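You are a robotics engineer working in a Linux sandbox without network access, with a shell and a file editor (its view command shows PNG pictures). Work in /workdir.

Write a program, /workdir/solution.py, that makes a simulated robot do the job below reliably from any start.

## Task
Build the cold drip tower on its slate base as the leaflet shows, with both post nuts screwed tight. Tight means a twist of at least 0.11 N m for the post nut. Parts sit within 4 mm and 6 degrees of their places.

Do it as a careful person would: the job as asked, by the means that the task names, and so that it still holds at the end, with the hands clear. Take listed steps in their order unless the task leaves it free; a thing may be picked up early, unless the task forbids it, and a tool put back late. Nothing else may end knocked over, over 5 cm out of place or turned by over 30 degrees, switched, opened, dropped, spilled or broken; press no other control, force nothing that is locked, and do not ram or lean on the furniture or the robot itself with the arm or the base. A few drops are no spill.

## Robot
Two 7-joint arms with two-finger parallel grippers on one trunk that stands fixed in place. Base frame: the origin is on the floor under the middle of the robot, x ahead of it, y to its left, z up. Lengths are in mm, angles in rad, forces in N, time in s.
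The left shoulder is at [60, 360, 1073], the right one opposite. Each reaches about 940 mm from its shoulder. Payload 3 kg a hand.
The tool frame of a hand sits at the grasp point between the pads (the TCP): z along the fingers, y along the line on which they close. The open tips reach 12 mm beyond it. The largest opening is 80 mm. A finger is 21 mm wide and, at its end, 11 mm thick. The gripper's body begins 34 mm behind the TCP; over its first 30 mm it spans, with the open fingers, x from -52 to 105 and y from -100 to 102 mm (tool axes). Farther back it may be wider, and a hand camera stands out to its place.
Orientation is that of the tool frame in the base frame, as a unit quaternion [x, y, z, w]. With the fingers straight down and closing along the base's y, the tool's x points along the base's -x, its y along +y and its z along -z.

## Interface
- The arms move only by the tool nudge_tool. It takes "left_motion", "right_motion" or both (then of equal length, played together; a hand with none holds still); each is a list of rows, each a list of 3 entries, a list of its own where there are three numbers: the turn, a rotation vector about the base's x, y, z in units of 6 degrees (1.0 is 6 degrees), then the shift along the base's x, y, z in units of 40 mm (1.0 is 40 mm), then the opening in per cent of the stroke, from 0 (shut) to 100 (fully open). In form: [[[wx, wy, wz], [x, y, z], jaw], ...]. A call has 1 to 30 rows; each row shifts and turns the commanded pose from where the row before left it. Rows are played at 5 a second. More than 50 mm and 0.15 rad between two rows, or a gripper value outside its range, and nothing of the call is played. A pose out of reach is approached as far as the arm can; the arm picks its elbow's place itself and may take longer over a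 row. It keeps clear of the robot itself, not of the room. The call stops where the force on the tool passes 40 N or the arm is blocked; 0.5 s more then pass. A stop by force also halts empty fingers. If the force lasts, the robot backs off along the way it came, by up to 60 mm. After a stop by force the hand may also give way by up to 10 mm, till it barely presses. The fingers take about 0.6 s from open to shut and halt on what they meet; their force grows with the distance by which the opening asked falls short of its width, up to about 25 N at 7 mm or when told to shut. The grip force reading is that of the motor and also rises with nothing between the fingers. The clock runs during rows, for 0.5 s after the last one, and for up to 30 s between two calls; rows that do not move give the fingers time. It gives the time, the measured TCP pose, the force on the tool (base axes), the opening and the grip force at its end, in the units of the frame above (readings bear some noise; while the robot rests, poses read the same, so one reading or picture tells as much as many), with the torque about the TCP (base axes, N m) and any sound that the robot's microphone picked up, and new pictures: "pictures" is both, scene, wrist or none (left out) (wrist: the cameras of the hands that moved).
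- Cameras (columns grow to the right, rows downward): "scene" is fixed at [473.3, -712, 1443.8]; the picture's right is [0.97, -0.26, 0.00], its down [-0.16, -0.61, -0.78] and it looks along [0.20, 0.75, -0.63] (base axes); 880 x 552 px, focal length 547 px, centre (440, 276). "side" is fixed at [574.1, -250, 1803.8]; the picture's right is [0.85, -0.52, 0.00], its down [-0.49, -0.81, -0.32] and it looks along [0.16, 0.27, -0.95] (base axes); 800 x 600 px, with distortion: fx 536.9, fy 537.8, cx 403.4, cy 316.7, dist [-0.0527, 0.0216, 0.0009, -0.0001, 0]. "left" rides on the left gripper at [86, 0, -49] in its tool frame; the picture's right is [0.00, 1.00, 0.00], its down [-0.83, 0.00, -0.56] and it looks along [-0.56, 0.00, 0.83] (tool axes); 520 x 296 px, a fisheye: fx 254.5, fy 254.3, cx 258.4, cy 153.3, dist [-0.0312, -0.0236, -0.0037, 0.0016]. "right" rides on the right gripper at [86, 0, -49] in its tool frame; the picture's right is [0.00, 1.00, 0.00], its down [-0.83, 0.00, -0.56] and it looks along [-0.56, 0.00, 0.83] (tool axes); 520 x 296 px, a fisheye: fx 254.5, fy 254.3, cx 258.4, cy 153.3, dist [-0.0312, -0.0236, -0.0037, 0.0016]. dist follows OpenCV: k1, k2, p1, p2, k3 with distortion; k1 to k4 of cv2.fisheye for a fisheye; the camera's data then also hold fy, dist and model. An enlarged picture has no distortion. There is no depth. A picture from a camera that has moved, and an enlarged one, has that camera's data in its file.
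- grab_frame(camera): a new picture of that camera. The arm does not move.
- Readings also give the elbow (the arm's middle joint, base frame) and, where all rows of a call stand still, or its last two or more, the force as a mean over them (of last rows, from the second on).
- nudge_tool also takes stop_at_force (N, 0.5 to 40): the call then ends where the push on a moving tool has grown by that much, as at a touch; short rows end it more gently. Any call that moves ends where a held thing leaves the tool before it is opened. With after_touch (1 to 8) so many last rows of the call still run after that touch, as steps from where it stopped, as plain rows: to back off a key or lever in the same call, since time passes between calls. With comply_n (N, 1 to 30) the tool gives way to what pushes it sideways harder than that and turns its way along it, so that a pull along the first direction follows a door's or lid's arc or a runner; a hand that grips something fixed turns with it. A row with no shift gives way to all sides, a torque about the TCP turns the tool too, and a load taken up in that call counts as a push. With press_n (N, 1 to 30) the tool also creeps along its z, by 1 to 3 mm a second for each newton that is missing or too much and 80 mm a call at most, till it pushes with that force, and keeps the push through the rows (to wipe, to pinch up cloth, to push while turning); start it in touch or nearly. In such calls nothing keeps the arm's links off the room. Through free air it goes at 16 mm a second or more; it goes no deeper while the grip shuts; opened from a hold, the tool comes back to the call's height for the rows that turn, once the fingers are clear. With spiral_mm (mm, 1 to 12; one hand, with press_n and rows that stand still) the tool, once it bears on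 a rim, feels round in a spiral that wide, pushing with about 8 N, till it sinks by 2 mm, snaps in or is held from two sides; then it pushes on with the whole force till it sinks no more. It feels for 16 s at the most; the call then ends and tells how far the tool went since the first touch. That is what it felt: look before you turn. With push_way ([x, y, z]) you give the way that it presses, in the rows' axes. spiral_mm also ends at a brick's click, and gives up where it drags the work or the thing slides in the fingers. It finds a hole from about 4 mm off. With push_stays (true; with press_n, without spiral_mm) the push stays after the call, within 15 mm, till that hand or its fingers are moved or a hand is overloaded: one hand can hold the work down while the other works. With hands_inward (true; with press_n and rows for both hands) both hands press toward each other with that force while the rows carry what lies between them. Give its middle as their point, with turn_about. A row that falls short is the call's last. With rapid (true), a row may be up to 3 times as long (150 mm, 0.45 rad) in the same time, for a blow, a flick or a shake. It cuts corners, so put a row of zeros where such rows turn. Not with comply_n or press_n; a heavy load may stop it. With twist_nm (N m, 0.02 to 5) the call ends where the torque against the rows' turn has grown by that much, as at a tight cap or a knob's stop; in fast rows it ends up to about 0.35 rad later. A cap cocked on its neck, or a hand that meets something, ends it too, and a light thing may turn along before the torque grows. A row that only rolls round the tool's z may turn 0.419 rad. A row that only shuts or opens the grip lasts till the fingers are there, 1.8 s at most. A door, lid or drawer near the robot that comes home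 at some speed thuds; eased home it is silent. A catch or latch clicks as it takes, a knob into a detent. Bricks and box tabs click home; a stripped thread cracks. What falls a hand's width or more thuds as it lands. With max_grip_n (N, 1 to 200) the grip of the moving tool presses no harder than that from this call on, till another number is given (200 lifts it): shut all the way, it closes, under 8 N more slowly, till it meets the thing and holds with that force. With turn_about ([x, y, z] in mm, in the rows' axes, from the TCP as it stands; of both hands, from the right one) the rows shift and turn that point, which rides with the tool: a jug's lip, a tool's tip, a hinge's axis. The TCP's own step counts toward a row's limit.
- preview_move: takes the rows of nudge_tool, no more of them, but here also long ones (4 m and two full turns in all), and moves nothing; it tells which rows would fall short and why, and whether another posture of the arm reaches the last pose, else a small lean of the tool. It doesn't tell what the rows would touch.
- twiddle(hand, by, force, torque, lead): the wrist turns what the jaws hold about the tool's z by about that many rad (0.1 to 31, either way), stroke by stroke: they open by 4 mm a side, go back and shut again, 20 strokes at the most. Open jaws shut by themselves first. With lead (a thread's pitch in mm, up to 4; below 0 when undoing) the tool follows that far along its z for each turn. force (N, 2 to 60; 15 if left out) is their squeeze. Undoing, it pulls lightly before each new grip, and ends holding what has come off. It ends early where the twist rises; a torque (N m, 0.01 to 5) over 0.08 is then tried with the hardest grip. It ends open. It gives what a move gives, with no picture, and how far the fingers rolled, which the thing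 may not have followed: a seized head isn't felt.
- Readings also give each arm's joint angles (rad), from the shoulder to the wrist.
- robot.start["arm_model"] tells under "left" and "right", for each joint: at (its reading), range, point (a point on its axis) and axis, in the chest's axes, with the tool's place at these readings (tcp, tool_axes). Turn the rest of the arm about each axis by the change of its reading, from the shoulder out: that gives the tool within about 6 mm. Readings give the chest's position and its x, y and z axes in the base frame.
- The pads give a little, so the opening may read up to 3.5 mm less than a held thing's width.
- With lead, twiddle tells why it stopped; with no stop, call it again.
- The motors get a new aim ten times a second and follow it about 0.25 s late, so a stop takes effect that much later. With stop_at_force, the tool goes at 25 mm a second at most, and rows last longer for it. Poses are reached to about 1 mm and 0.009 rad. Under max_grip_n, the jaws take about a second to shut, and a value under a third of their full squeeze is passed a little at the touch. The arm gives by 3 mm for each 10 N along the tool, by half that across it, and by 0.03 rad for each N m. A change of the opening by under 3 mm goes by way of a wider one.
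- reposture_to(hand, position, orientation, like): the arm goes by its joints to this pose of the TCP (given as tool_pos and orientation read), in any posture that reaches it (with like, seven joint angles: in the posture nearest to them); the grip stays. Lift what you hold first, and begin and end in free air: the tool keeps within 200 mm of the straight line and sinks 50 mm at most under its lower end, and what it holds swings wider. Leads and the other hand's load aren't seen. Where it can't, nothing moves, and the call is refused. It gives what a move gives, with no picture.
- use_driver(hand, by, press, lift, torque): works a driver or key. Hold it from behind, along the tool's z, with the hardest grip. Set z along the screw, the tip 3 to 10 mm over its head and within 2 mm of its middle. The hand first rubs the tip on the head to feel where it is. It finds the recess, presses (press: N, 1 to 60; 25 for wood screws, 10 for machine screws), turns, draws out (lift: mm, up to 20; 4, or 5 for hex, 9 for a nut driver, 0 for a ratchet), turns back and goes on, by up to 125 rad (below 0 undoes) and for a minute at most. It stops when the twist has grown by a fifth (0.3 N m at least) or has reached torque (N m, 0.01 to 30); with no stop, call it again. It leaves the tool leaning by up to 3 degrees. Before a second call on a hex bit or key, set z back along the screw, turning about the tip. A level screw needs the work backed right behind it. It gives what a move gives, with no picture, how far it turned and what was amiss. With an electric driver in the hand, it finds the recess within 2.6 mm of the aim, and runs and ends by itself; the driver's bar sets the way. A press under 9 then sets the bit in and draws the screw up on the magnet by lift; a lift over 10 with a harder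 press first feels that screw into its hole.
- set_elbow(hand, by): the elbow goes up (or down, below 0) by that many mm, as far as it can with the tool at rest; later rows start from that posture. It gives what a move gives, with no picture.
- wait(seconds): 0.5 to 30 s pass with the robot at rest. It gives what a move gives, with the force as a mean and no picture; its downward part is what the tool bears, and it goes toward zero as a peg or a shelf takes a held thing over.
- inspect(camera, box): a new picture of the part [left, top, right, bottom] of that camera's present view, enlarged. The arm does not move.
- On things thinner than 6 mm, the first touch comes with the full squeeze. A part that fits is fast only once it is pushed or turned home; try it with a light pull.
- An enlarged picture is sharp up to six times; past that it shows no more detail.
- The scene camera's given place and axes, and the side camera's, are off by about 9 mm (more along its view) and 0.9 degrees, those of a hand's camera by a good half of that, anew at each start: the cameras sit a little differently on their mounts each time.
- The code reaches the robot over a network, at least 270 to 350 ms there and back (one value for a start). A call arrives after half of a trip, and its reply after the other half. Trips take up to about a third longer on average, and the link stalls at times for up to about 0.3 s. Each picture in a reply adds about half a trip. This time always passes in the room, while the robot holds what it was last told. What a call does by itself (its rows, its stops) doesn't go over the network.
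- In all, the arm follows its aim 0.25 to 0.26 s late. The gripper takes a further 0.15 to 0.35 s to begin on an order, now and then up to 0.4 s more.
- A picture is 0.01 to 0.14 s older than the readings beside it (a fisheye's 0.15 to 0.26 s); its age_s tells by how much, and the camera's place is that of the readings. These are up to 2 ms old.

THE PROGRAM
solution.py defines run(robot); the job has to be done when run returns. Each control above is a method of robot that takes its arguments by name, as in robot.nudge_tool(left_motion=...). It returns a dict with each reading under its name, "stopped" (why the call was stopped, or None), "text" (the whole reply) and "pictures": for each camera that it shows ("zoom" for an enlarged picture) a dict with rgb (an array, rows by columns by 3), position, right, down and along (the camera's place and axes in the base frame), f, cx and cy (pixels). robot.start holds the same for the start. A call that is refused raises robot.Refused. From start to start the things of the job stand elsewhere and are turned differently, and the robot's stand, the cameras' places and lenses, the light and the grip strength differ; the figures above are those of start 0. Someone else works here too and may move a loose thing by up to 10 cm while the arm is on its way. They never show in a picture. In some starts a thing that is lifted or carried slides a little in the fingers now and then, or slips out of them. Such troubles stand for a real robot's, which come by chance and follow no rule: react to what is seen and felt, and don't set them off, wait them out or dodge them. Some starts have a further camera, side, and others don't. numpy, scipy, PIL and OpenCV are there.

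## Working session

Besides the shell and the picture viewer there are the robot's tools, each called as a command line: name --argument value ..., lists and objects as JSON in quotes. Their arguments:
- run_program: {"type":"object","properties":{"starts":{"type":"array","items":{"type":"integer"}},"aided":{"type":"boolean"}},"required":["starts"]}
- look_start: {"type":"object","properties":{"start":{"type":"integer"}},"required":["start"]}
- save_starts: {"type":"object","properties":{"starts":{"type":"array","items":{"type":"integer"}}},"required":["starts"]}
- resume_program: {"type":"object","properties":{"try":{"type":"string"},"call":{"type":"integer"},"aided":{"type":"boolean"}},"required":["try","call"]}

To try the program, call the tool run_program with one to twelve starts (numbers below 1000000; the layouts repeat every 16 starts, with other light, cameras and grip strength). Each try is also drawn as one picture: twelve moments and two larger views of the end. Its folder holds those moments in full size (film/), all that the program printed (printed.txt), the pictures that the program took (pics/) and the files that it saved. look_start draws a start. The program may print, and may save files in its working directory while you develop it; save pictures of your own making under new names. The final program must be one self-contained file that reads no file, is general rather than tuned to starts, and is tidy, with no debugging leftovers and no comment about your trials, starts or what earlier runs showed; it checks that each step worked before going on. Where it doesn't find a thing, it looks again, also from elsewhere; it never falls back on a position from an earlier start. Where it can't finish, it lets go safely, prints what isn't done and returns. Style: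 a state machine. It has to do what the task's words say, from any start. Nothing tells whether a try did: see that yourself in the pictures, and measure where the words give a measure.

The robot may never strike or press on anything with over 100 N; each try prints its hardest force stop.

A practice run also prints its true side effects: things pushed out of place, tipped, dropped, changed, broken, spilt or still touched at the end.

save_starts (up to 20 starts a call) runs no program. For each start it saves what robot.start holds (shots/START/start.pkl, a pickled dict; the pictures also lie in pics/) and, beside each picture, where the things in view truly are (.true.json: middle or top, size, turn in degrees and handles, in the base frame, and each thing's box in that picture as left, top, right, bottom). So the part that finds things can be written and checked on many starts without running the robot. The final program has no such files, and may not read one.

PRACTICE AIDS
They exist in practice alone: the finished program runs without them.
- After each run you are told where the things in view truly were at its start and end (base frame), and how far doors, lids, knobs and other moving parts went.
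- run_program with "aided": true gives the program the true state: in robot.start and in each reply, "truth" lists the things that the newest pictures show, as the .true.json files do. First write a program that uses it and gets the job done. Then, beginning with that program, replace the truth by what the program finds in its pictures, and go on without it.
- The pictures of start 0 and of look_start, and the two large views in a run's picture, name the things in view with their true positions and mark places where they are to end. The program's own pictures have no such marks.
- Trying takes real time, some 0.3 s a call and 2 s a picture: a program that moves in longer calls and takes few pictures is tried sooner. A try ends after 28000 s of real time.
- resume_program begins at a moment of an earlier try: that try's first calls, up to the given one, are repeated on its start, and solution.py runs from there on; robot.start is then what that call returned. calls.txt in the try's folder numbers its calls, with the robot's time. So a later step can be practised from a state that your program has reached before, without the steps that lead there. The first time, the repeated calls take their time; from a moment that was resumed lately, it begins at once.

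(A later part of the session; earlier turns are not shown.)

```bash
cd /workdir; cat src/80_builder.py
```

```text
# -------------------------------------------------------------------------------- state machine

SETBACKS_ALLOWED, SURVEYS_ALLOWED, DEADLOCKS_ALLOWED = 16, 3, 2
PROBES = [(0, 0), (1.2, 0), (-1.2, 0), (0, 1.2), (0, -1.2), (0, 0)]
NUT_PUSH, NUT_SNUG, NUT_TIGHT = 7.0, 0.16, 0.3
NUT_STROKE, STROKES_ALLOWED = 5.1, 12


class Builder:
    """The state machine. Each state is a method that returns the next state, or None at the end."""

    def __init__(self, robot):
        self.robot, self.room = robot, Room()
        self.arms = [Arm(robot, name, self.room) for name in ("left", "right")]
        self.arms[0].other, self.arms[1].other = self.arms[::-1]
        self.scout = Scout(self.arms, self.room)
        self.seated, self.tight, self.vetted = {}, set(), []
        self.job = self.helper = None
        self.setbacks = self.surveys = self.deadlocks = 0

    def run(self):
        state = self.get_ready
        while state and self.setbacks < SETBACKS_ALLOWED + 6:
            try:
                state = state()
            except (Trouble, self.robot.Refused) as trouble:
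                print(f"{state.__name__}: {trouble}")
                self.setbacks += 1
                state = self.recover
        undone = [step.kind for step in LEAFLET if step not in self.seated]
        undone += ["tightening a nut" for _ in self.slack_nuts()]
        print("not done: " + ", ".join(undone) if undone else "the tower is built")

    def slack_nuts(self):
        return [step for step in self.seated if step.kind == "nut" and step not in self.tight]

    # Choosing what to do

    def get_ready(self):
        for arm in self.arms:
            arm.go(arm.rest, last=8.0)
        self.scout.find_base()
        self.scout.calibrate()
        return self.choose

    def choose(self):
        self.job = None
        todo = [step for step in LEAFLET if step not in self.seated]
        if self.setbacks >= SETBACKS_ALLOWED:
            return self.finish
        if not todo and not self.slack_nuts():
            return self.review
        if not set(self.scout.missing()) - {"ring"}:
            self.surveys = 1
        elif self.surveys < SURVEYS_ALLOWED:
            return self.survey
        for step in self.slack_nuts():
            self.job = screwing(self.arms, self.seated[step], step, self.room.things)
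            return self.approach if self.job else self.finish
        self.job = next_job(self.arms, self.room, self.seated, self.vetted)
        return self.approach if self.job else self.look_anew

    def look_anew(self):
        """There is no way to the next part as the room is known, so the loose things are found anew."""
        self.deadlocks += 1
        if self.deadlocks > DEADLOCKS_ALLOWED:
            return self.finish
        self.room.things = [thing for thing in self.room.things
                            if thing.kind not in HOLDS or thing in self.seated.values()]
        self.surveys = 1
        return self.survey

    def survey(self):
        self.surveys += 1
        self.scout.survey(again=self.surveys > 1)
        return self.choose

    # Fetching

    def sight(self, reach):
        """Finds the job's thing where it stands before the open hand; the pick follows it."""
        job, thing = self.job, self.job.thing
        view = job.arm.look_at(thing, border=reach + 5)
        swing = 0.02 if thing.shape.height > 100 else 0.003
        spread = [2, 2, 0.3, swing, swing, 0.03] if lean(thing.pose) < 4 * DEG else [2, 2, 1, 0.05, 0.05, 0.05]
        found, share = locate([view], thing, [reach, reach, 0, 0, 0, 0], spread, self.room.things)
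        if share < 0.55 and credit([view], found, share) < 0.35:
            raise Trouble(f"the {thing.kind} is not where it was")
        job.pick = found.pose @ inverse(thing.pose) @ job.pick
        thing.pose = found.pose

    def approach(self):
        job, arm = self.job, self.job.arm
        self.scout.make_way(arm)
        arm.opening = opening_for(job.thing.kind)
        arm.travel(drawn_back(job.pick))
        self.sight(8)
        arm.go(drawn_back(job.pick, STAND_OFF - 10))
        if arm.feel(spot(drawn_back(job.pick, 6)) - spot(arm.aim), 6, step=4):
            raise Trouble(f"the hand met something over the {job.thing.kind}")
        return self.brace if job.step in self.seated else self.grasp

    @staticmethod
    def clasp(arm, kind):
        """Shuts the fingers on a thing of some kind."""
        arm.set_jaws(0)
        if abs(arm.gap + 1.5 - HOLDS[kind][1]) > 3.5:
            raise Trouble(f"the fingers closed to {arm.gap} mm on the {kind}")

    def grasp(self):
        job, arm = self.job, self.job.arm
        self.sight(4)
        if arm.steer(job.pick, force=6):
            raise Trouble(f"the hand met something at the {job.thing.kind}")
        self.clasp(arm, job.thing.kind)
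        job.origin = job.thing.pose
        arm.hold(job.thing)
        return self.lift

    def lift(self):
        arm = self.job.arm
        if arm.feel(HOLDS[arm.held.kind][2] * UP, 15, step=5):
            raise Trouble(f"the {arm.held.kind} does not come up")
        self.gauge(arm.look_at(arm.held, border=10))
        return self.carry

    def gauge(self, view):
        """Measures how the held thing sits in the fingers; its height there is kept unless it has slid."""
        arm, thing = self.job.arm, self.job.thing
        side = arm.tool[:3, 1]
        axes = np.column_stack([np.cross(side, unit(across(UP, side))), side, unit(across(UP, side))])

        def fit(start, search, slide, step=1.0):
            spread = [2, 1, slide, 0.008, 0.02, 0.01]
            return locate([view], start, search, spread, self.room.without(thing), spot(arm.tool), axes, step)

        found, share = fit(thing, [3, 1, 5, 0, 0.05, 0], 3)
        if share < 0.55:
            found, share = max((found, share), fit(thing, [10, 0, 20, 0, 0.5, 0], 3, 2.0), key=lambda pair: pair[1])
        if share < 0.35:
            raise Trouble(f"the {thing.kind} is not to be seen in the fingers")
        sunk = (found.middle - thing.middle) @ axes[:, 2]
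        if abs(sunk) < 1.2:
            found = fit(Thing(thing.kind, shifted(found.pose, -sunk * axes[:, 2])), [2, 0, 0, 0, 0, 0], 0)[0]
        thing.pose = found.pose
        arm.hold(thing)

    def carry(self):
        job, arm = self.job, self.job.arm
        poses, costs = stance_costs(arm, Thing(job.thing.kind, job.target), inverse(arm.grip)[None],
                                    self.room.without(job.thing), HOVER + job.entry)
        if not np.isfinite(costs.min()):
            raise Trouble(f"the {job.thing.kind} can't be set down as it is held")
        pose = poses[0, costs.argmin()]
        job.target = pose @ arm.grip
        arm.travel(shifted(pose, (HOVER + job.entry) * UP))
        return self.align

    # Seating

    def size_up(self):
        """Measures the held thing and its seat in one picture."""
        job, arm = self.job, self.job.arm
        mouth = box_around(spot(job.target, job.entry), [job.thing.shape.radius + 12] * 2 + [15])
        view = arm.look(np.vstack([mouth, apply(arm.held.pose, arm.held.shape.hull(8))]))
        self.gauge(view)
        if job.step:
            supports = [self.seated[LEAFLET[k]] for k in job.step.supports]
            for support in supports:
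                found, share = locate([view], support, [1, 1, 0, 0, 0, 0], [1, 1, 0, 0, 0, 0], self.room.things)
                if share > 0.55:
                    support.pose = shifted(support.pose, 0.7 * (spot(found.pose) - spot(support.pose)))
            job.target = seat(self.room.base, job.step, supports, job.target)

    def hover(self, gap, aside=(0, 0)):
        """Holds the thing upright, with its foot that far over the mouth of its seat."""
        job, arm = self.job, self.job.arm
        pose = shifted(job.target, [*aside, job.entry + gap]) @ inverse(arm.grip)
        if norm(turn_vector(pose[:3, :3] @ arm.tool[:3, :3].T)) > 6 * DEG:
            raise Trouble(f"the {job.thing.kind} has turned in the fingers")
        arm.steer(pose, force=5)

    def align(self):
        for gap in (12, 3):
            self.size_up()
            self.hover(gap)
        return self.insert

    def shortfall(self):
        return self.job.thing.middle[2] - Thing(self.job.thing.kind, self.job.target).middle[2]

    def lower(self, force):
        """Lowers the held thing until it meets that force, or is where it is to be let go."""
        beyond = -self.job.drop or 4
        self.job.arm.feel(-max(self.shortfall() + beyond, 0.5) * UP, force, step=1.5)

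    def insert(self):
        job, arm = self.job, self.job.arm
        home = job.drop + 2
        for aside in PROBES:
            self.lower(3.5)
            if self.shortfall() > home:
                self.size_up()
            if home < self.shortfall() < job.entry - 2.5:
                self.hover(self.shortfall() - job.entry)
                self.lower(11)
            if self.shortfall() < max(home, job.entry - 2.5):
                return self.release
            arm.feel(3 * UP, 10)
            self.hover(2.5, aside)
        raise Trouble(f"the {job.thing.kind} does not enter its seat")

    def release(self):
        job, arm = self.job, self.job.arm
        arm.held, job.thing.pose = None, job.target
        if job.drop:
            self.unhook()
        arm.set_jaws(opening_for(job.thing.kind))
        if self.helper:
            self.unbrace()
        arm.go(drawn_back(arm.aim))
        return self.verify

    # Screwing

    def unhook(self):
        """Eases the pads off a nut, whose ribs can cling to them."""
        arm = self.job.arm
        arm.set_jaws(HOLDS["nut"][1] + 8)
        arm.feel(-3 * UP, 8, step=1.0)
        arm.play(arm.aim @ frame(rotation=turn(np.outer([1, 2, 3, 2, 1, 0], -0.07 * UP))), stop_at_force=8)

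    def brace(self):
        """The other hand holds the shelf, which the nut would else drag round until the far post tips."""
        helper = self.job.arm.other
        pose = bracing(helper, self.seated[UPPER_SHELF], self.room.things)
        if pose is None:
            raise Trouble("the shelf can't be held")
        helper.opening = FULL_OPENING
        helper.travel(drawn_back(pose))
        self.helper = helper
        if helper.steer(pose, force=5):
            helper.shunned.append(pose)
            raise Trouble("the hand met something at the shelf")
        self.clasp(helper, "shelf")
        return self.screw

    def unbrace(self):
        helper, self.helper = self.helper, None
        helper.set_jaws(FULL_OPENING)
        helper.feel(spot(drawn_back(helper.aim)) - spot(helper.aim), 15, step=5)
        helper.retire()

    def stroke(self, angle, step, twist):
        """Takes the nut anew and turns it, pushing so that its post stays; tells whether it met that twist."""
        job, arm = self.job, self.job.arm
        arm.opening = HOLDS["nut"][1] + 11
        arm.steer(frame(spot(job.pick), turn_between(arm.tool[:3, 2], -UP) @ arm.tool[:3, :3]), force=20)
        arm.roll(-angle - 0.5, 0.4)
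        self.clasp(arm, "nut")
        return bool(arm.roll(angle, step, press_n=NUT_PUSH, twist_nm=twist))

    def screw(self):
        for _ in range(STROKES_ALLOWED):
            if self.stroke(NUT_STROKE, 0.3, NUT_SNUG):
                return self.tighten
        raise Trouble("the nut does not come down")

    def tighten(self):
        """Turns on to a firm twist; should the pads slip first, the nut has to bear the lesser one again."""
        if not (self.stroke(2.0, 0.15, NUT_TIGHT) or self.stroke(0.6, 0.15, NUT_SNUG)):
            raise Trouble("the nut does not come tight")
        self.tight.add(self.job.step)
        return self.release

    # Checking

    def verify(self):
        job, thing = self.job, self.job.thing
        view = job.arm.look_at(thing, border=10)
        found, share = locate([view], thing, [3, 3, 7, 0, 0, 0], [2, 2, 2, 0.02, 0.02, 0.02], self.room.things)
        if share < 0.35 or not matches(found, job.target):
            raise Trouble(f"the {thing.kind} is not seen in its place")
        thing.pose = locate([view], thing, [3, 3, 0, 0, 0, 0], [2, 2, 0, 0, 0, 0.01], self.room.things)[0].pose
        return self.note

    def note(self):
        """Notes whether the job's thing, where it was last seen, is in its place on the tower."""
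        step, thing = self.job.step, self.job.thing
        if step:
            self.seated.pop(step, None)
            if matches(thing, nominal(self.room.base, step)) or threaded(thing, self.room.base, step):
                self.seated[step] = thing
            if not matches(thing, screwed_down(self.room.base, step)):
                self.tight.discard(step)
        return self.choose

    def review(self):
        """Looks over the whole tower once more; a part that is not in its place any more is sought."""
        base = self.room.base
        views = [view for height in (300, 130)
                 for view in self.scout.watch_twice(box_around(spot(base.pose, height), [30, 95, 100]), 330, base)]
        for step, thing in self.seated.items():
            if locate(views, thing, [2, 2, 2, 0, 0, 0], [2, 2, 2, 0, 0, 0], self.room.things)[1] < 0.0:
                self.job = Job(thing, thing.pose, step, self.arms[0], None, 0)
                raise Trouble(f"the {thing.kind} is no longer seen in its place")
        return self.finish

    def finish(self):
        self.job = None
        self.scout.make_way(None)
        return None

    # Setbacks

    def recover(self):
        """Draws back from where it went wrong, and goes on with the thing if it is still in the fingers."""
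        job = self.job
        if not job:
            for arm in self.arms:
                arm.feel(20 * UP, 15, step=5)
            return self.choose if self.room.base or self.setbacks >= SETBACKS_ALLOWED else self.get_ready
        arm = job.arm
        if not arm.held:
            return self.withdraw
        job.tries += 1
        if job.tries > 4 or self.setbacks > SETBACKS_ALLOWED + 1:
            return self.let_go
        arm.shunned.append(job.target @ inverse(arm.grip))
        if norm((spot(job.thing.pose) - spot(job.target))[:2]) < 20:
            arm.feel(max(HOVER + job.entry - self.shortfall(), 1) * UP, 15, step=4)
        if job.tries > 2 or self.setbacks >= SETBACKS_ALLOWED:
            job.step, job.target = None, job.origin
        return self.lift if norm(spot(job.thing.pose) - spot(job.origin)) < 20 else self.carry

    def withdraw(self):
        """Takes the empty hand away; the thing is looked for first where it was taken or was to go."""
        job, arm = self.job, self.job.arm
        arm.shunned.append(job.pick)
        arm.set_jaws(max(arm.gap, opening_for(job.thing.kind)))
        if self.helper:
            self.unbrace()
        arm.feel(spot(drawn_back(arm.aim, 40)) - spot(arm.aim), 15, step=5)
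        if job.origin is None:
            return self.recheck
        for pose in (job.target, job.origin):
            if norm((Thing(job.thing.kind, pose).middle - job.thing.middle)[:2]) < 30:
                job.thing.pose = pose
                return self.recheck
        return self.seek

    def let_go(self):
        """Sets the held thing down on whatever is under it."""
        arm = self.job.arm
        arm.feel((self.room.floor - MAT_THICKNESS - spot(arm.tool)[2]) * UP, 4, step=4)
        self.job.target = self.job.thing.pose
        return self.release

    def recheck(self):
        """Looks from two sides whether the job's thing is about where it should be."""
        thing, share, _ = self.scout.examine(self.job.thing, self.scout.close_views(self.job.thing))
        if share < 0.5:
            return self.seek
        self.job.thing.pose = thing.pose
        return self.note

    def seek(self):
        job, self.job = self.job, None
        self.room.things.remove(job.thing)
        self.seated.pop(job.step, None)
        self.tight.discard(job.step)
        self.scout.look_round(job.thing.middle, 150)
        return self.choose


def run(robot):
    Builder(robot).run()
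```

```bash
cd /workdir; cat src/40_vision.py src/50_room.py
```

```text
# --------------------------------------------------------------------------------------- vision

class View:
    """An enlarged picture of a hand camera, with the pose of the hand that took it."""

    DIRECTIONS = 8

    def __init__(self, picture, mount, tool, gap):
        self.rgb = picture["rgb"]
        self.size = np.array(self.rgb.shape[1::-1])
        self.focal = picture["f"]
        self.centre = np.array([picture["cx"], picture["cy"]]) - 0.5
        self.stated = camera_pose(picture)
        self.mount, self.tool, self.gap = mount, tool, gap
        self.tone = cv2.GaussianBlur(np.sqrt(self.rgb.astype(np.float32) + 6) * 16, (0, 0), 0.9)
        self._responses = {}

    @property
    def camera(self):
        return self.stated @ self.mount

    def project(self, points, camera=None):
        local = apply(inverse(self.camera if camera is None else camera), points)
        return self.focal * local[..., :2] / np.maximum(local[..., 2:], 1.0) + self.centre

    def scale(self, point):
        """Pixels to the mm at a point."""
        return self.focal / max(20.0, (point - spot(self.camera)) @ self.camera[:3, 2])

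    def inside(self, pixels, border=3):
        return np.all((pixels > border) & (pixels < self.size - 1 - border), axis=-1)

    def behind_hand(self, points):
        """Whether the hand's own body or fingers hide each of the points."""
        local = apply(inverse(self.tool), np.vstack([points, spot(self.camera)]))
        eye, way = local[-1], local[:-1] - local[-1]
        way = np.where(np.abs(way) < 1e-6, 1e-6, way)
        hidden, g = np.zeros(len(points), bool), self.gap / 2
        boxes = [((-32, -104, -120), (22, 104, -36))]
        for s in (-1, 1):
            boxes += [((-11.5, s * (g - 0.5), -12), (11.5, s * (g + 16), 13.5)),
                      ((-13, s * (g + 5), -40), (13, s * (g + 27), -8))]
        for a, b in boxes:
            near, far = (np.array(a) - eye) / way, (np.array(b) - eye) / way
            enter, leave = np.minimum(near, far).max(axis=1), np.maximum(near, far).min(axis=1)
            hidden |= (enter < leave) & (enter < 1) & (leave > 0)
        return hidden

    @cached_property
    def open(self):
        """The pixels that look past the hand, without the picture's border."""
        cells = grid(np.arange(0, self.size[1], 4), np.arange(0, self.size[0], 4))[:, ::-1] + 1.5
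        rays = np.column_stack([(cells - self.centre) / self.focal, np.ones(len(cells))])
        free = ~self.behind_hand(apply(self.camera, 400 * rays)).reshape(-1, (self.size[0] + 3) // 4)
        free = cv2.erode(free.astype(np.uint8), np.ones((3, 3)), borderValue=0)
        return cv2.resize(free, tuple(self.size), interpolation=cv2.INTER_NEAREST) > 0

    def sample(self, image, pixels):
        flat = pixels.reshape(-1, pixels.shape[-2], 2).astype(np.float32)
        values = cv2.remap(image, flat[..., 0], flat[..., 1], cv2.INTER_LINEAR,
                           borderMode=cv2.BORDER_REPLICATE)
        return values.reshape(pixels.shape[:-1] + image.shape[2:])

    @cached_property
    def slopes(self):
        """The products xx, xy and yy of the slopes of tone."""
        dx = cv2.Sobel(self.tone, cv2.CV_32F, 1, 0, scale=1 / 8)
        dy = cv2.Sobel(self.tone, cv2.CV_32F, 0, 1, scale=1 / 8)
        return [cv2.GaussianBlur(np.mean(a * b, axis=2), (0, 0), 0.8)
                for a, b in ((dx, dx), (dx, dy), (dy, dy))]

    @cached_property
    def faint(self):
        """The least slope of tone that counts as an edge in this picture."""
        return max(0.35, 2.5 * np.percentile(np.sqrt(self.slopes[0] + self.slopes[2]), 30))

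    @cached_property
    def tints(self):
        """For each pixel its lightness, redness and blueness, as logarithms against the pale mat."""
        colour = np.log(cv2.GaussianBlur(self.rgb, (0, 0), 1.5).astype(np.float32) + 4)
        some = colour[::4, ::4].reshape(-1, 3)
        colour -= np.median(some[some.min(axis=1) >= np.percentile(some.min(axis=1), 75)], axis=0)
        return colour @ np.array([[1 / 3, 1, 0], [1 / 3, -1, -1], [1 / 3, 0, 1]], np.float32)

    def likeness(self, kind, points):
        """How much the colour at each of many points is that of a kind, and whether it is shown."""
        pixels = np.clip(self.project(points) + 0.5, 0, self.size - 1).astype(int)
        shown = self.open[pixels[..., 1], pixels[..., 0]]
        if kind not in TINTS:
            return shown * 1.0, shown
        *tint, lightness_spread = TINTS[kind]
        miss = (self.tints[pixels[..., 1], pixels[..., 0]] - tint) / [lightness_spread, 0.11, 0.11]
        return shown / (1 + (dot(miss, miss) / 4) ** 2), shown

    def response(self, slack):
        """For each direction, how surely an edge that faces that way lies within slack pixels."""
        slack = int(round(slack))
        if slack not in self._responses:
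            xx, xy, yy = self.slopes
            strength = np.sqrt(np.hypot(xx - yy, 2 * xy))
            facing = 0.5 * np.arctan2(2 * xy, xx - yy)
            crest = strength / (cv2.dilate(strength, np.ones((3, 3))) + 1e-6)
            sure = strength ** 2 / (strength ** 2 + self.faint ** 2) * crest
            disc = cv2.getStructuringElement(cv2.MORPH_ELLIPSE, (2 * slack + 1,) * 2)
            layers = []
            for k in range(self.DIRECTIONS):
                fit = np.maximum(np.cos(2 * (facing - k * np.pi / self.DIRECTIONS)), 0) ** 2
                layer = cv2.dilate(sure * np.minimum(1.3 * fit, 1).astype(np.float32), disc)
                layer = cv2.GaussianBlur(layer, (0, 0), 0.5 + 0.4 * slack)
                layers.append((255 * layer).astype(np.uint8))
            self._responses[slack] = np.stack(layers)
        return self._responses[slack]


def camera_pose(picture):
    axes = np.array([picture["right"], picture["down"], picture["along"]], float).T
    return frame(picture["position"], Rotation.from_matrix(axes).as_matrix())


def outline(view, thing, others=(), pixels_apart=4.0, whole=False):
    """The edges of a thing that a view shows: points in its own frame, pixels and their normals.

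    With whole, they include those that lie outside the picture or behind the hand.
    """
    eye = spot(view.camera)
    own_eye = apply(inverse(thing.pose), eye[None])[0]
    points, ways = thing.shape.edges(own_eye, pixels_apart / view.scale(thing.middle))
    world = apply(thing.pose, points)
    keep = (world - eye) @ view.camera[:3, 2] > 15
    if not whole:
        keep &= view.inside(view.project(world))
        keep[keep] = ~view.behind_hand(world[keep])
    if not thing.shape.clear:
        keep[keep] = ~in_the_way(thing.shape, points[keep], own_eye)
    for other in others:
        if other is not thing and not other.shape.clear and keep.any():
            keep[keep] = ~other.hides(world[keep], eye)
    pixels = view.project(world[keep])
    along = unit(view.project(world[keep] + 0.1 * ways[keep] @ thing.pose[:3, :3].T) - pixels)
    return points[keep], pixels, along[:, ::-1] * [1, -1]


def edge_scores(view, thing, poses, slack, others=(), pixels_apart=9.0, whole=False):
    """The summed edge response of a thing at each of some nearby poses, and the points counted."""
    points, _, normals = outline(view, thing, others, pixels_apart, whole)
    facing = np.round(np.arctan2(normals[:, 1], normals[:, 0]) / np.pi * view.DIRECTIONS).astype(int)
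    pixels = np.clip(view.project(apply(poses, points)) + 0.5, 0, view.size - 1).astype(int)
    shown = view.open[pixels[..., 1], pixels[..., 0]] | (not whole)
    layers = view.response(slack * view.scale(thing.middle))
    values = layers[facing % view.DIRECTIONS, pixels[..., 1], pixels[..., 0]] * shown
    return values.sum(axis=1) / 255, shown.sum(axis=1)


def find_edges(view, pixels, normals, reach):
    """How far along each normal the likeliest edge lies, and how sure it is."""
    along = steps(reach + 2, 0.5)
    sideways = normals[:, None, ::-1] * [1, -1]
    line = pixels[:, None] + along[:, None] * normals[:, None]
    tone = sum(view.sample(view.tone, line + s * sideways) for s in (-1.2, 0, 1.2)) / 3
    slope = np.sqrt(np.mean((tone[:, 4:] - tone[:, :-4]) ** 2, axis=2)) / 2
    along, mid = along[3:-3], slope[:, 1:-1]
    crest = (mid >= slope[:, :-2]) & (mid > slope[:, 2:])
    worth = crest * np.sqrt(mid) * np.exp(-0.5 * (along / (0.7 * reach)) ** 2)
    rows, best = np.arange(len(pixels)), worth.argmax(axis=1)
    before, top, after = (slope[rows, best + k] for k in range(3))
    between = np.clip(0.25 * (before - after) / np.minimum(before - 2 * top + after, -1e-6), -0.3, 0.3)
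    return along[best] + between, crest[rows, best] * top ** 2 / (top ** 2 + view.faint ** 2)


def fit_edges(views, model, spread, reaches, others=()):
    """Adjusts parameters until outlines lie on the pictures' edges.

    model(parameters) gives a thing and a camera pose for each view; spread says how far from zero
    each parameter is expected to be. Returns the parameters and the share of the outline found.
    """
    values, share = np.zeros(len(spread)), 0.0
    for reach in reaches:
        matches = []
        for k, (view, (thing, camera)) in enumerate(zip(views, model(values))):
            as_seen = Thing(thing.kind, view.camera @ inverse(camera) @ thing.pose)
            points, pixels, normals = outline(view, as_seen, others)
            if len(points) > 8:
                window = max(1.5, reach * view.scale(as_seen.middle))
                offsets, sure = find_edges(view, pixels, normals, window)
                matches.append((k, points, pixels + offsets[:, None] * normals, normals, sure, window))
        if not matches:
            return values, 0.0

        def misses(values):
            state = model(values)
            return [dot(views[k].project(apply(state[k][0].pose, points), state[k][1]) - found, normals)
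                    for k, points, found, normals, _, _ in matches]

        for _ in range(3):
            weights = [np.sqrt(m[4] / (1 + (miss / max(0.6, 0.3 * m[5])) ** 2)) / 3
                       for m, miss in zip(matches, misses(values))]

            def cost(values):
                return np.concatenate([w * miss for w, miss in zip(weights, misses(values))]
                                      + [values / spread])

            now = cost(values)
            slope = np.stack([(cost(values + d) - now) / d.sum() for d in np.diag(spread) * 1e-3], axis=1)
            values = values - np.linalg.lstsq(slope, now, rcond=None)[0]
        hits = np.concatenate([m[4] * (np.abs(miss) < 1.3) for m, miss in zip(matches, misses(values))])
        share = hits.sum() / max(len(hits), 50)
    return values, share


def nudged(pose, pivot, axes, change):
    """A pose after a shift and a turn about a pivot, both given along axes; also for many."""
    rotation = turn(change[..., 3:] @ axes.T)
    position = pivot + change[..., :3] @ axes.T + rotation @ (spot(pose) - pivot)
    return frame(position, rotation @ pose[:3, :3])


def locate(views, thing, search, spread, others=(), pivot=None, axes=np.eye(3), step=1.0):
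    """Finds a thing near its pose: first over a grid of changes, then by fitting its edges.

    search and spread give, for three shifts and three turns, how far to look and how far the fit
    may stray. Returns the thing as found and the share of its outline that was seen.
    """
    pivot = thing.middle if pivot is None else pivot
    others = [other for other in others if other is not thing]
    lever = max(thing.shape.radius, thing.shape.height / 1.5)
    changes = grid(*[steps(reach, step if k < 3 else step / lever) for k, reach in enumerate(search)])
    poses = nudged(thing.pose, pivot, axes, changes)
    scores = sum(edge_scores(view, thing, poses, 0.4 * step, others)[0] for view in views)
    best = np.argmax(scores * (1 - 0.04 * norm(changes / (np.array(search) + 1e-6)) ** 2))
    start, pivot = poses[best], pivot + axes @ changes[best, :3]
    free = np.flatnonzero(spread)

    def model(values):
        change = np.zeros(6)
        change[free] = values
        moved = Thing(thing.kind, nudged(start, pivot, axes, change))
        return [(moved, view.camera) for view in views]

    reaches = np.geomspace(1.2 * step, 0.4, 3 + int(step))
    values, share = fit_edges(views, model, np.array(spread, float)[free], reaches, others)
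    return model(values)[0][0], share


def calibrate(views, base):
    """Finds the base's pose and how the cameras of the views truly sit; returns how well that fits."""
    mounts = list({id(view.mount): view.mount for view in views}.values())
    which = [[mount is view.mount for mount in mounts].index(True) for view in views]
    spread = np.array([12, 12, 4, 0.05] + [6, 6, 9, 0.012, 0.012, 0.012, 0.003] * len(mounts))

    def unpack(values):
        pose = frame(spot(base.pose) + values[:3], turn(values[3] * UP) @ base.pose[:3, :3])
        return pose, [frame(v[:3], turn(v[3:6]) / [1 + v[6], 1 + v[6], 1]) for v in values[4:].reshape(-1, 7)]

    def model(values):
        pose, errors = unpack(values + first)
        return [(Thing("base", pose), view.stated @ errors[k]) for view, k in zip(views, which)]

    marks = grid([-POST_X, 0, POST_X], [-30, 30], [base.shape.height])
    search, loose = [30, 30, 33, 0, 0, 0], [4, 4, 6, 0.02, 0.02, 0.02]
    seen = [view.project(apply(locate([view], base, search, loose, step=3)[0].pose, marks)) for view in views]

    def misses(values):
        return np.concatenate([(view.project(apply(thing.pose, marks), camera) - pixels).ravel() / 3
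                               for view, (thing, camera), pixels in zip(views, model(values), seen)]
                              + [values / spread])

    first = np.zeros(len(spread))
    first = least_squares(misses, first, x_scale=spread, loss="soft_l1").x
    values, share = fit_edges(views, model, spread, (2.0, 1.2, 0.8, 0.6))
    base.pose, errors = unpack(values + first)
    for mount, error in zip(mounts, errors):
        mount[:] = error
    return share


# ----------------------------------------------------------------------------- room and routes

TABLE_HEIGHT = 748.0
MAT_MIDDLE, MAT_HALF, MAT_THICKNESS = np.array([71.0, 0]), np.array([210.0, 380]), 8.0
AMPLE = 40.0
TRAVEL_GAP = 22.0
STATE_SCALE = np.array([1, 1, 1, 200, 200, 200.0])


def tool_poses(states):
    """Poses of a hand from its states: x, y, z, yaw, roll and tilt (camera upward is above 0)."""
    rotation = Rotation.from_euler("ZXY", states[..., 3:].reshape(-1, 3)).as_matrix() @ DOWNWARD
    return frame(states[..., :3], rotation.reshape(states.shape[:-1] + (3, 3)))


def hand_balls(gap):
    """Spheres (x, y, z, radius) that fill a hand in its tool frame; the finger tips come first."""
    fingers = [[x, s * (gap / 2 + out), z, r] for xs, out, z, r in
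               (((-4, 4), 6, 5.5, 6.5), ((-4, 4), 6.5, -4, 6.5), ((0,), 10, -15, 10.5), ((0,), 13, -28, 13))
               for x in xs for s in (-1, 1)]
    return np.vstack([
        fingers, grid([0], steps(84, 14), [-57], [20.5]), grid([0], steps(72, 24), [-84, -100], [31]),
        grid([-41], [-7, 7], [-59, -77], [13]), [[90, 0, -70, 24], [65, 0, -83, 13], [45, 0, -91, 13]],
        grid([0], [0], [-140, -175, -207, -242], [49]), grid([0], [-68, -36, 36, 68], [-140], [34])])


class Limb:
    """The build of one arm: what it reaches, and where its links then are."""

    UPPER, FORE, WRIST, HAND, DROP = 326.6, 392.8, 88.0, 207.0, 12.1 * DEG
    ROLL_MIDDLE, ROLL_RANGE = -0.785, 2.86

    def __init__(self, shoulder):
        self.shoulder = shoulder
        self.side = np.sign(shoulder[1])

    def state(self, poses):
        """The states of tool poses, with the yaw counted the way that the wrist can wind."""
        many = poses.reshape(-1, 4, 4)
        angles, out = Rotation.from_matrix(many[:, :3, :3] @ DOWNWARD).as_euler("ZXY"), spot(many) - self.shoulder
        about = np.arctan2(out[:, 1], out[:, 0]) + self.side * (self.ROLL_MIDDLE + self.posture(many)[2])
        angles[:, 0] = about + wrap(angles[:, 0] - about)
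        return np.column_stack([spot(many), angles]).reshape(poses.shape[:-2] + (6,))

    def posture(self, poses):
        """For each tool pose: the joints' leeway (about mm), spheres along the forearm, and the wrist's roll."""
        axis, hub = poses[:, :3, 2], spot(poses, -self.HAND)
        back = unit(across(self.shoulder + 300 * UP - hub, axis))
        for _ in range(5):
            wrist = hub + self.WRIST * back
            span, way = norm(wrist - self.shoulder), unit(wrist - self.shoulder)
            up = unit(across(UP, way))
            along = np.minimum((span ** 2 + self.UPPER ** 2 - self.FORE ** 2) / (2 * span), self.UPPER)
            elbow = self.shoulder + along[:, None] * way
            elbow += np.sqrt(np.maximum(self.UPPER ** 2 - along ** 2, 0))[:, None] * up
            line = unit(wrist - elbow)
            top = unit(across(up, line))
            forearm = line * np.cos(self.DROP) - top * np.sin(self.DROP)
            back = -unit(across(forearm, axis))
        bend = np.arccos(np.clip(dot(forearm, axis), -1, 1))
        twist = np.arccos(np.clip(-dot(unit(across(axis, forearm)), unit(across(top, forearm))), -1, 1))
        roll = np.arctan2(dot(np.cross(back, poses[:, :3, 0]), axis), dot(back, poses[:, :3, 0]))
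        roll = wrap(-self.side * roll - self.ROLL_MIDDLE)
        outward = dot(elbow - self.shoulder, unit(across(way, UP)))
        angles = np.min([bend - 0.25, 2.6 - bend, 2.0 - twist, self.ROLL_RANGE - 0.12 - np.abs(roll)], axis=0)
        leeway = np.min([self.UPPER + self.FORE - 2 - span, outward - 25, 200 * angles], axis=0)
        inward = -self.side * unit(np.cross(forearm, axis))
        centres = [wrist - s * forearm + k * inward for s, k in
                   ((0, 0), (55, 0), (110, 0), (165, 0), (220, 0), (280, 0), (0, 78), (55, 78), (110, 70))]
        return leeway, np.stack(centres + [(hub + wrist) / 2], axis=1), roll


class Room:
    """The table with its things, the leaflet behind them and the wall shelf above."""

    def __init__(self):
        self.things = []
        self.base = None

    @property
    def floor(self):
        return TABLE_HEIGHT if self.base is None else spot(self.base.pose)[2]

    @property
    def middle(self):
        """The middle of the mat, seen from above."""
        return np.zeros(2) if self.base is None else spot(self.base.pose)[:2] + MAT_MIDDLE

    def add(self, thing, with_stand):
        """Notes a thing; one that stands is set exactly upright, on its stand if it has one."""
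        self.things.append(thing)
        if lean(thing.pose) < 4 * DEG:
            foot = np.append(thing.middle[:2], self.level(thing.middle))
            rotation = turn(heading(thing.pose) * UP)
            thing.pose = frame(foot + RAISED.get(thing.kind, 0) * UP, rotation)
            if with_stand and STANDS.get(thing.kind, "ring") != "ring":
                self.things.append(Thing(STANDS[thing.kind], frame(foot, rotation)))

    def without(self, *things):
        return [thing for thing in self.things if thing not in things]

    def beyond_mat(self, points):
        """How far each point lies outside the mat, seen from above; below 0 inside."""
        if self.base is None:
            return np.full(points.shape[:-1], -AMPLE)
        return (np.abs(points[..., :2] - self.middle) - MAT_HALF).max(axis=-1)

    def level(self, points):
        """The height of the mat or the table under each point."""
        return self.floor - MAT_THICKNESS * (self.beyond_mat(points) > 0)

    def ground(self, points):
        """The distance of each point from the mat and the table."""
        up, out = points[..., 2] - self.floor, self.beyond_mat(points) - 1
        return np.minimum(up + MAT_THICKNESS, np.where(out > 0, np.hypot(out, np.maximum(up, 0)), up))

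    def places(self, step, border=28):
        """Points all over the mat and the strip of table round it."""
        return self.middle + grid(*[steps(half + border, step) for half in MAT_HALF])

    def walls(self, points):
        if self.base is None:
            return np.full(points.shape[:-1], AMPLE * 10)
        out, up = points[..., 0] - spot(self.base.pose)[0], points[..., 2] - self.floor
        before, below = 150 - out, 515 - up
        shelf = np.hypot(np.maximum(before, 0), np.maximum(below, 0)) + np.minimum(np.maximum(before, below), 0)
        return np.minimum(shelf, 0.93 * (290 + 0.4 * up - out))

    def gaps(self, centres, radii, things):
        """The gap between each of many spheres and the nearest of some things, up to AMPLE."""
        least, radii = np.full(centres.shape[:-1], AMPLE), np.broadcast_to(radii, centres.shape[:-1])
        low = (centres - radii[..., None]).reshape(-1, 3).min(axis=0)
        high = (centres + radii[..., None]).reshape(-1, 3).max(axis=0)
        for thing in things:
            middle, reach = thing.middle, np.hypot(thing.shape.radius, thing.shape.height / 2) + AMPLE
            if np.all((middle > low - reach) & (middle < high + reach)):
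                apart = centres - middle
                near = np.einsum("...i,...i", apart, apart) < (radii + reach) ** 2
                least[near] = np.minimum(least[near], thing.distance(centres[near]) - radii[near])
        return least

    def clearance(self, limb, poses, gap, things, load=None):
        """For each tool pose, the least gap of arm, hand and load, and the leeway of the joints."""
        leeway, links, _ = limb.posture(poses)
        clear, some = np.full(len(poses), -AMPLE), leeway > 0
        if some.any():
            balls = hand_balls(gap) if load is None else np.vstack([hand_balls(gap), load])
            centres = np.concatenate([apply(poses[some], balls[:, :3]), links[some]], axis=1)
            radii = np.concatenate([balls[:, 3], np.full(links.shape[1], 62.0)])
            over_floor = self.ground(centres) - radii
            over_floor[:, :12] = np.where(over_floor[:, :12] > 0.5, AMPLE, -1)
            other_arm = limb.side * centres[..., 1] + 330 - radii
            clear[some] = np.min([self.gaps(centres, radii, things), self.walls(centres) - radii,
                                  over_floor, other_arm], axis=(0, 2))
        return clear, leeway

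    def route(self, limb, start, goal, gap, things, load=None):
        """States that lead from start to goal clear of everything, by preference high up; or None."""
        end_gaps, end_leeway = self.clearance(limb, tool_poses(np.array([start, goal])), gap, things, load)
        if end_leeway[1] <= 0 or end_gaps[1] < 0:
            return None

        def free(states):
            clear, leeway = self.clearance(limb, tool_poses(states), gap, things, load)
            away = norm((states[:, None] - [start, goal]) * STATE_SCALE)
            wanted = np.minimum(TRAVEL_GAP, (end_gaps - 1.5 + 0.12 * away).min(axis=1))
            return ((clear >= wanted) & (leeway > 0)) | (away[:, 0] < 12)

        for count in (60, 300, 900):
            nodes = self._waypoints(limb, start, goal, count)
            nodes = np.vstack([start, goal, nodes[free(nodes)][:count // 5 + 30]])
            apart = nodes[:, None] - nodes
            low = np.clip((self.floor + 210 - nodes[:, 2]) / 120, 0, 1)
            cost = norm(apart * STATE_SCALE) + 1.5 * norm(apart[..., :2]) * (low[:, None] + low) + 50
            known = set()
            for _ in range(count * 2):
                total, before = dijkstra(cost, indices=0, return_predecessors=True)
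                if np.isinf(total[1]):
                    break
                chain = [1]
                while chain[0]:
                    chain.insert(0, before[chain[0]])
                for a, b in zip(chain, chain[1:]):
                    if (a, b) not in known:
                        samples = int(norm(apart[a, b] * STATE_SCALE) / 9) + 2
                        if not free(np.linspace(nodes[a], nodes[b], samples)).all():
                            cost[a, b] = cost[b, a] = 0
                            break
                        known.add((a, b))
                else:
                    return nodes[chain]
        return None

    def _waypoints(self, limb, start, goal, count):
        ends = np.array([start, goal])
        heights = [start[2], goal[2]] + list(self.floor + np.array([170, 215, 280, 350, 420]))
        plain = [[*place[:2], z, *way[3:]] for z in heights for place in ends for way in ends]
        chance = np.random.default_rng(count)
        mixed = start + (goal - start) * np.clip(chance.uniform(-0.4, 1.4, (count, 6)), 0, 1)
        mixed[:, :3] += chance.uniform([-170, -130, -20], [30, 130, 240], (count, 3))
        mixed[:, 3] += chance.normal(0, 0.5, count) * (np.arange(count) % 3 == 0)
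        return np.vstack([plain, mixed])
```

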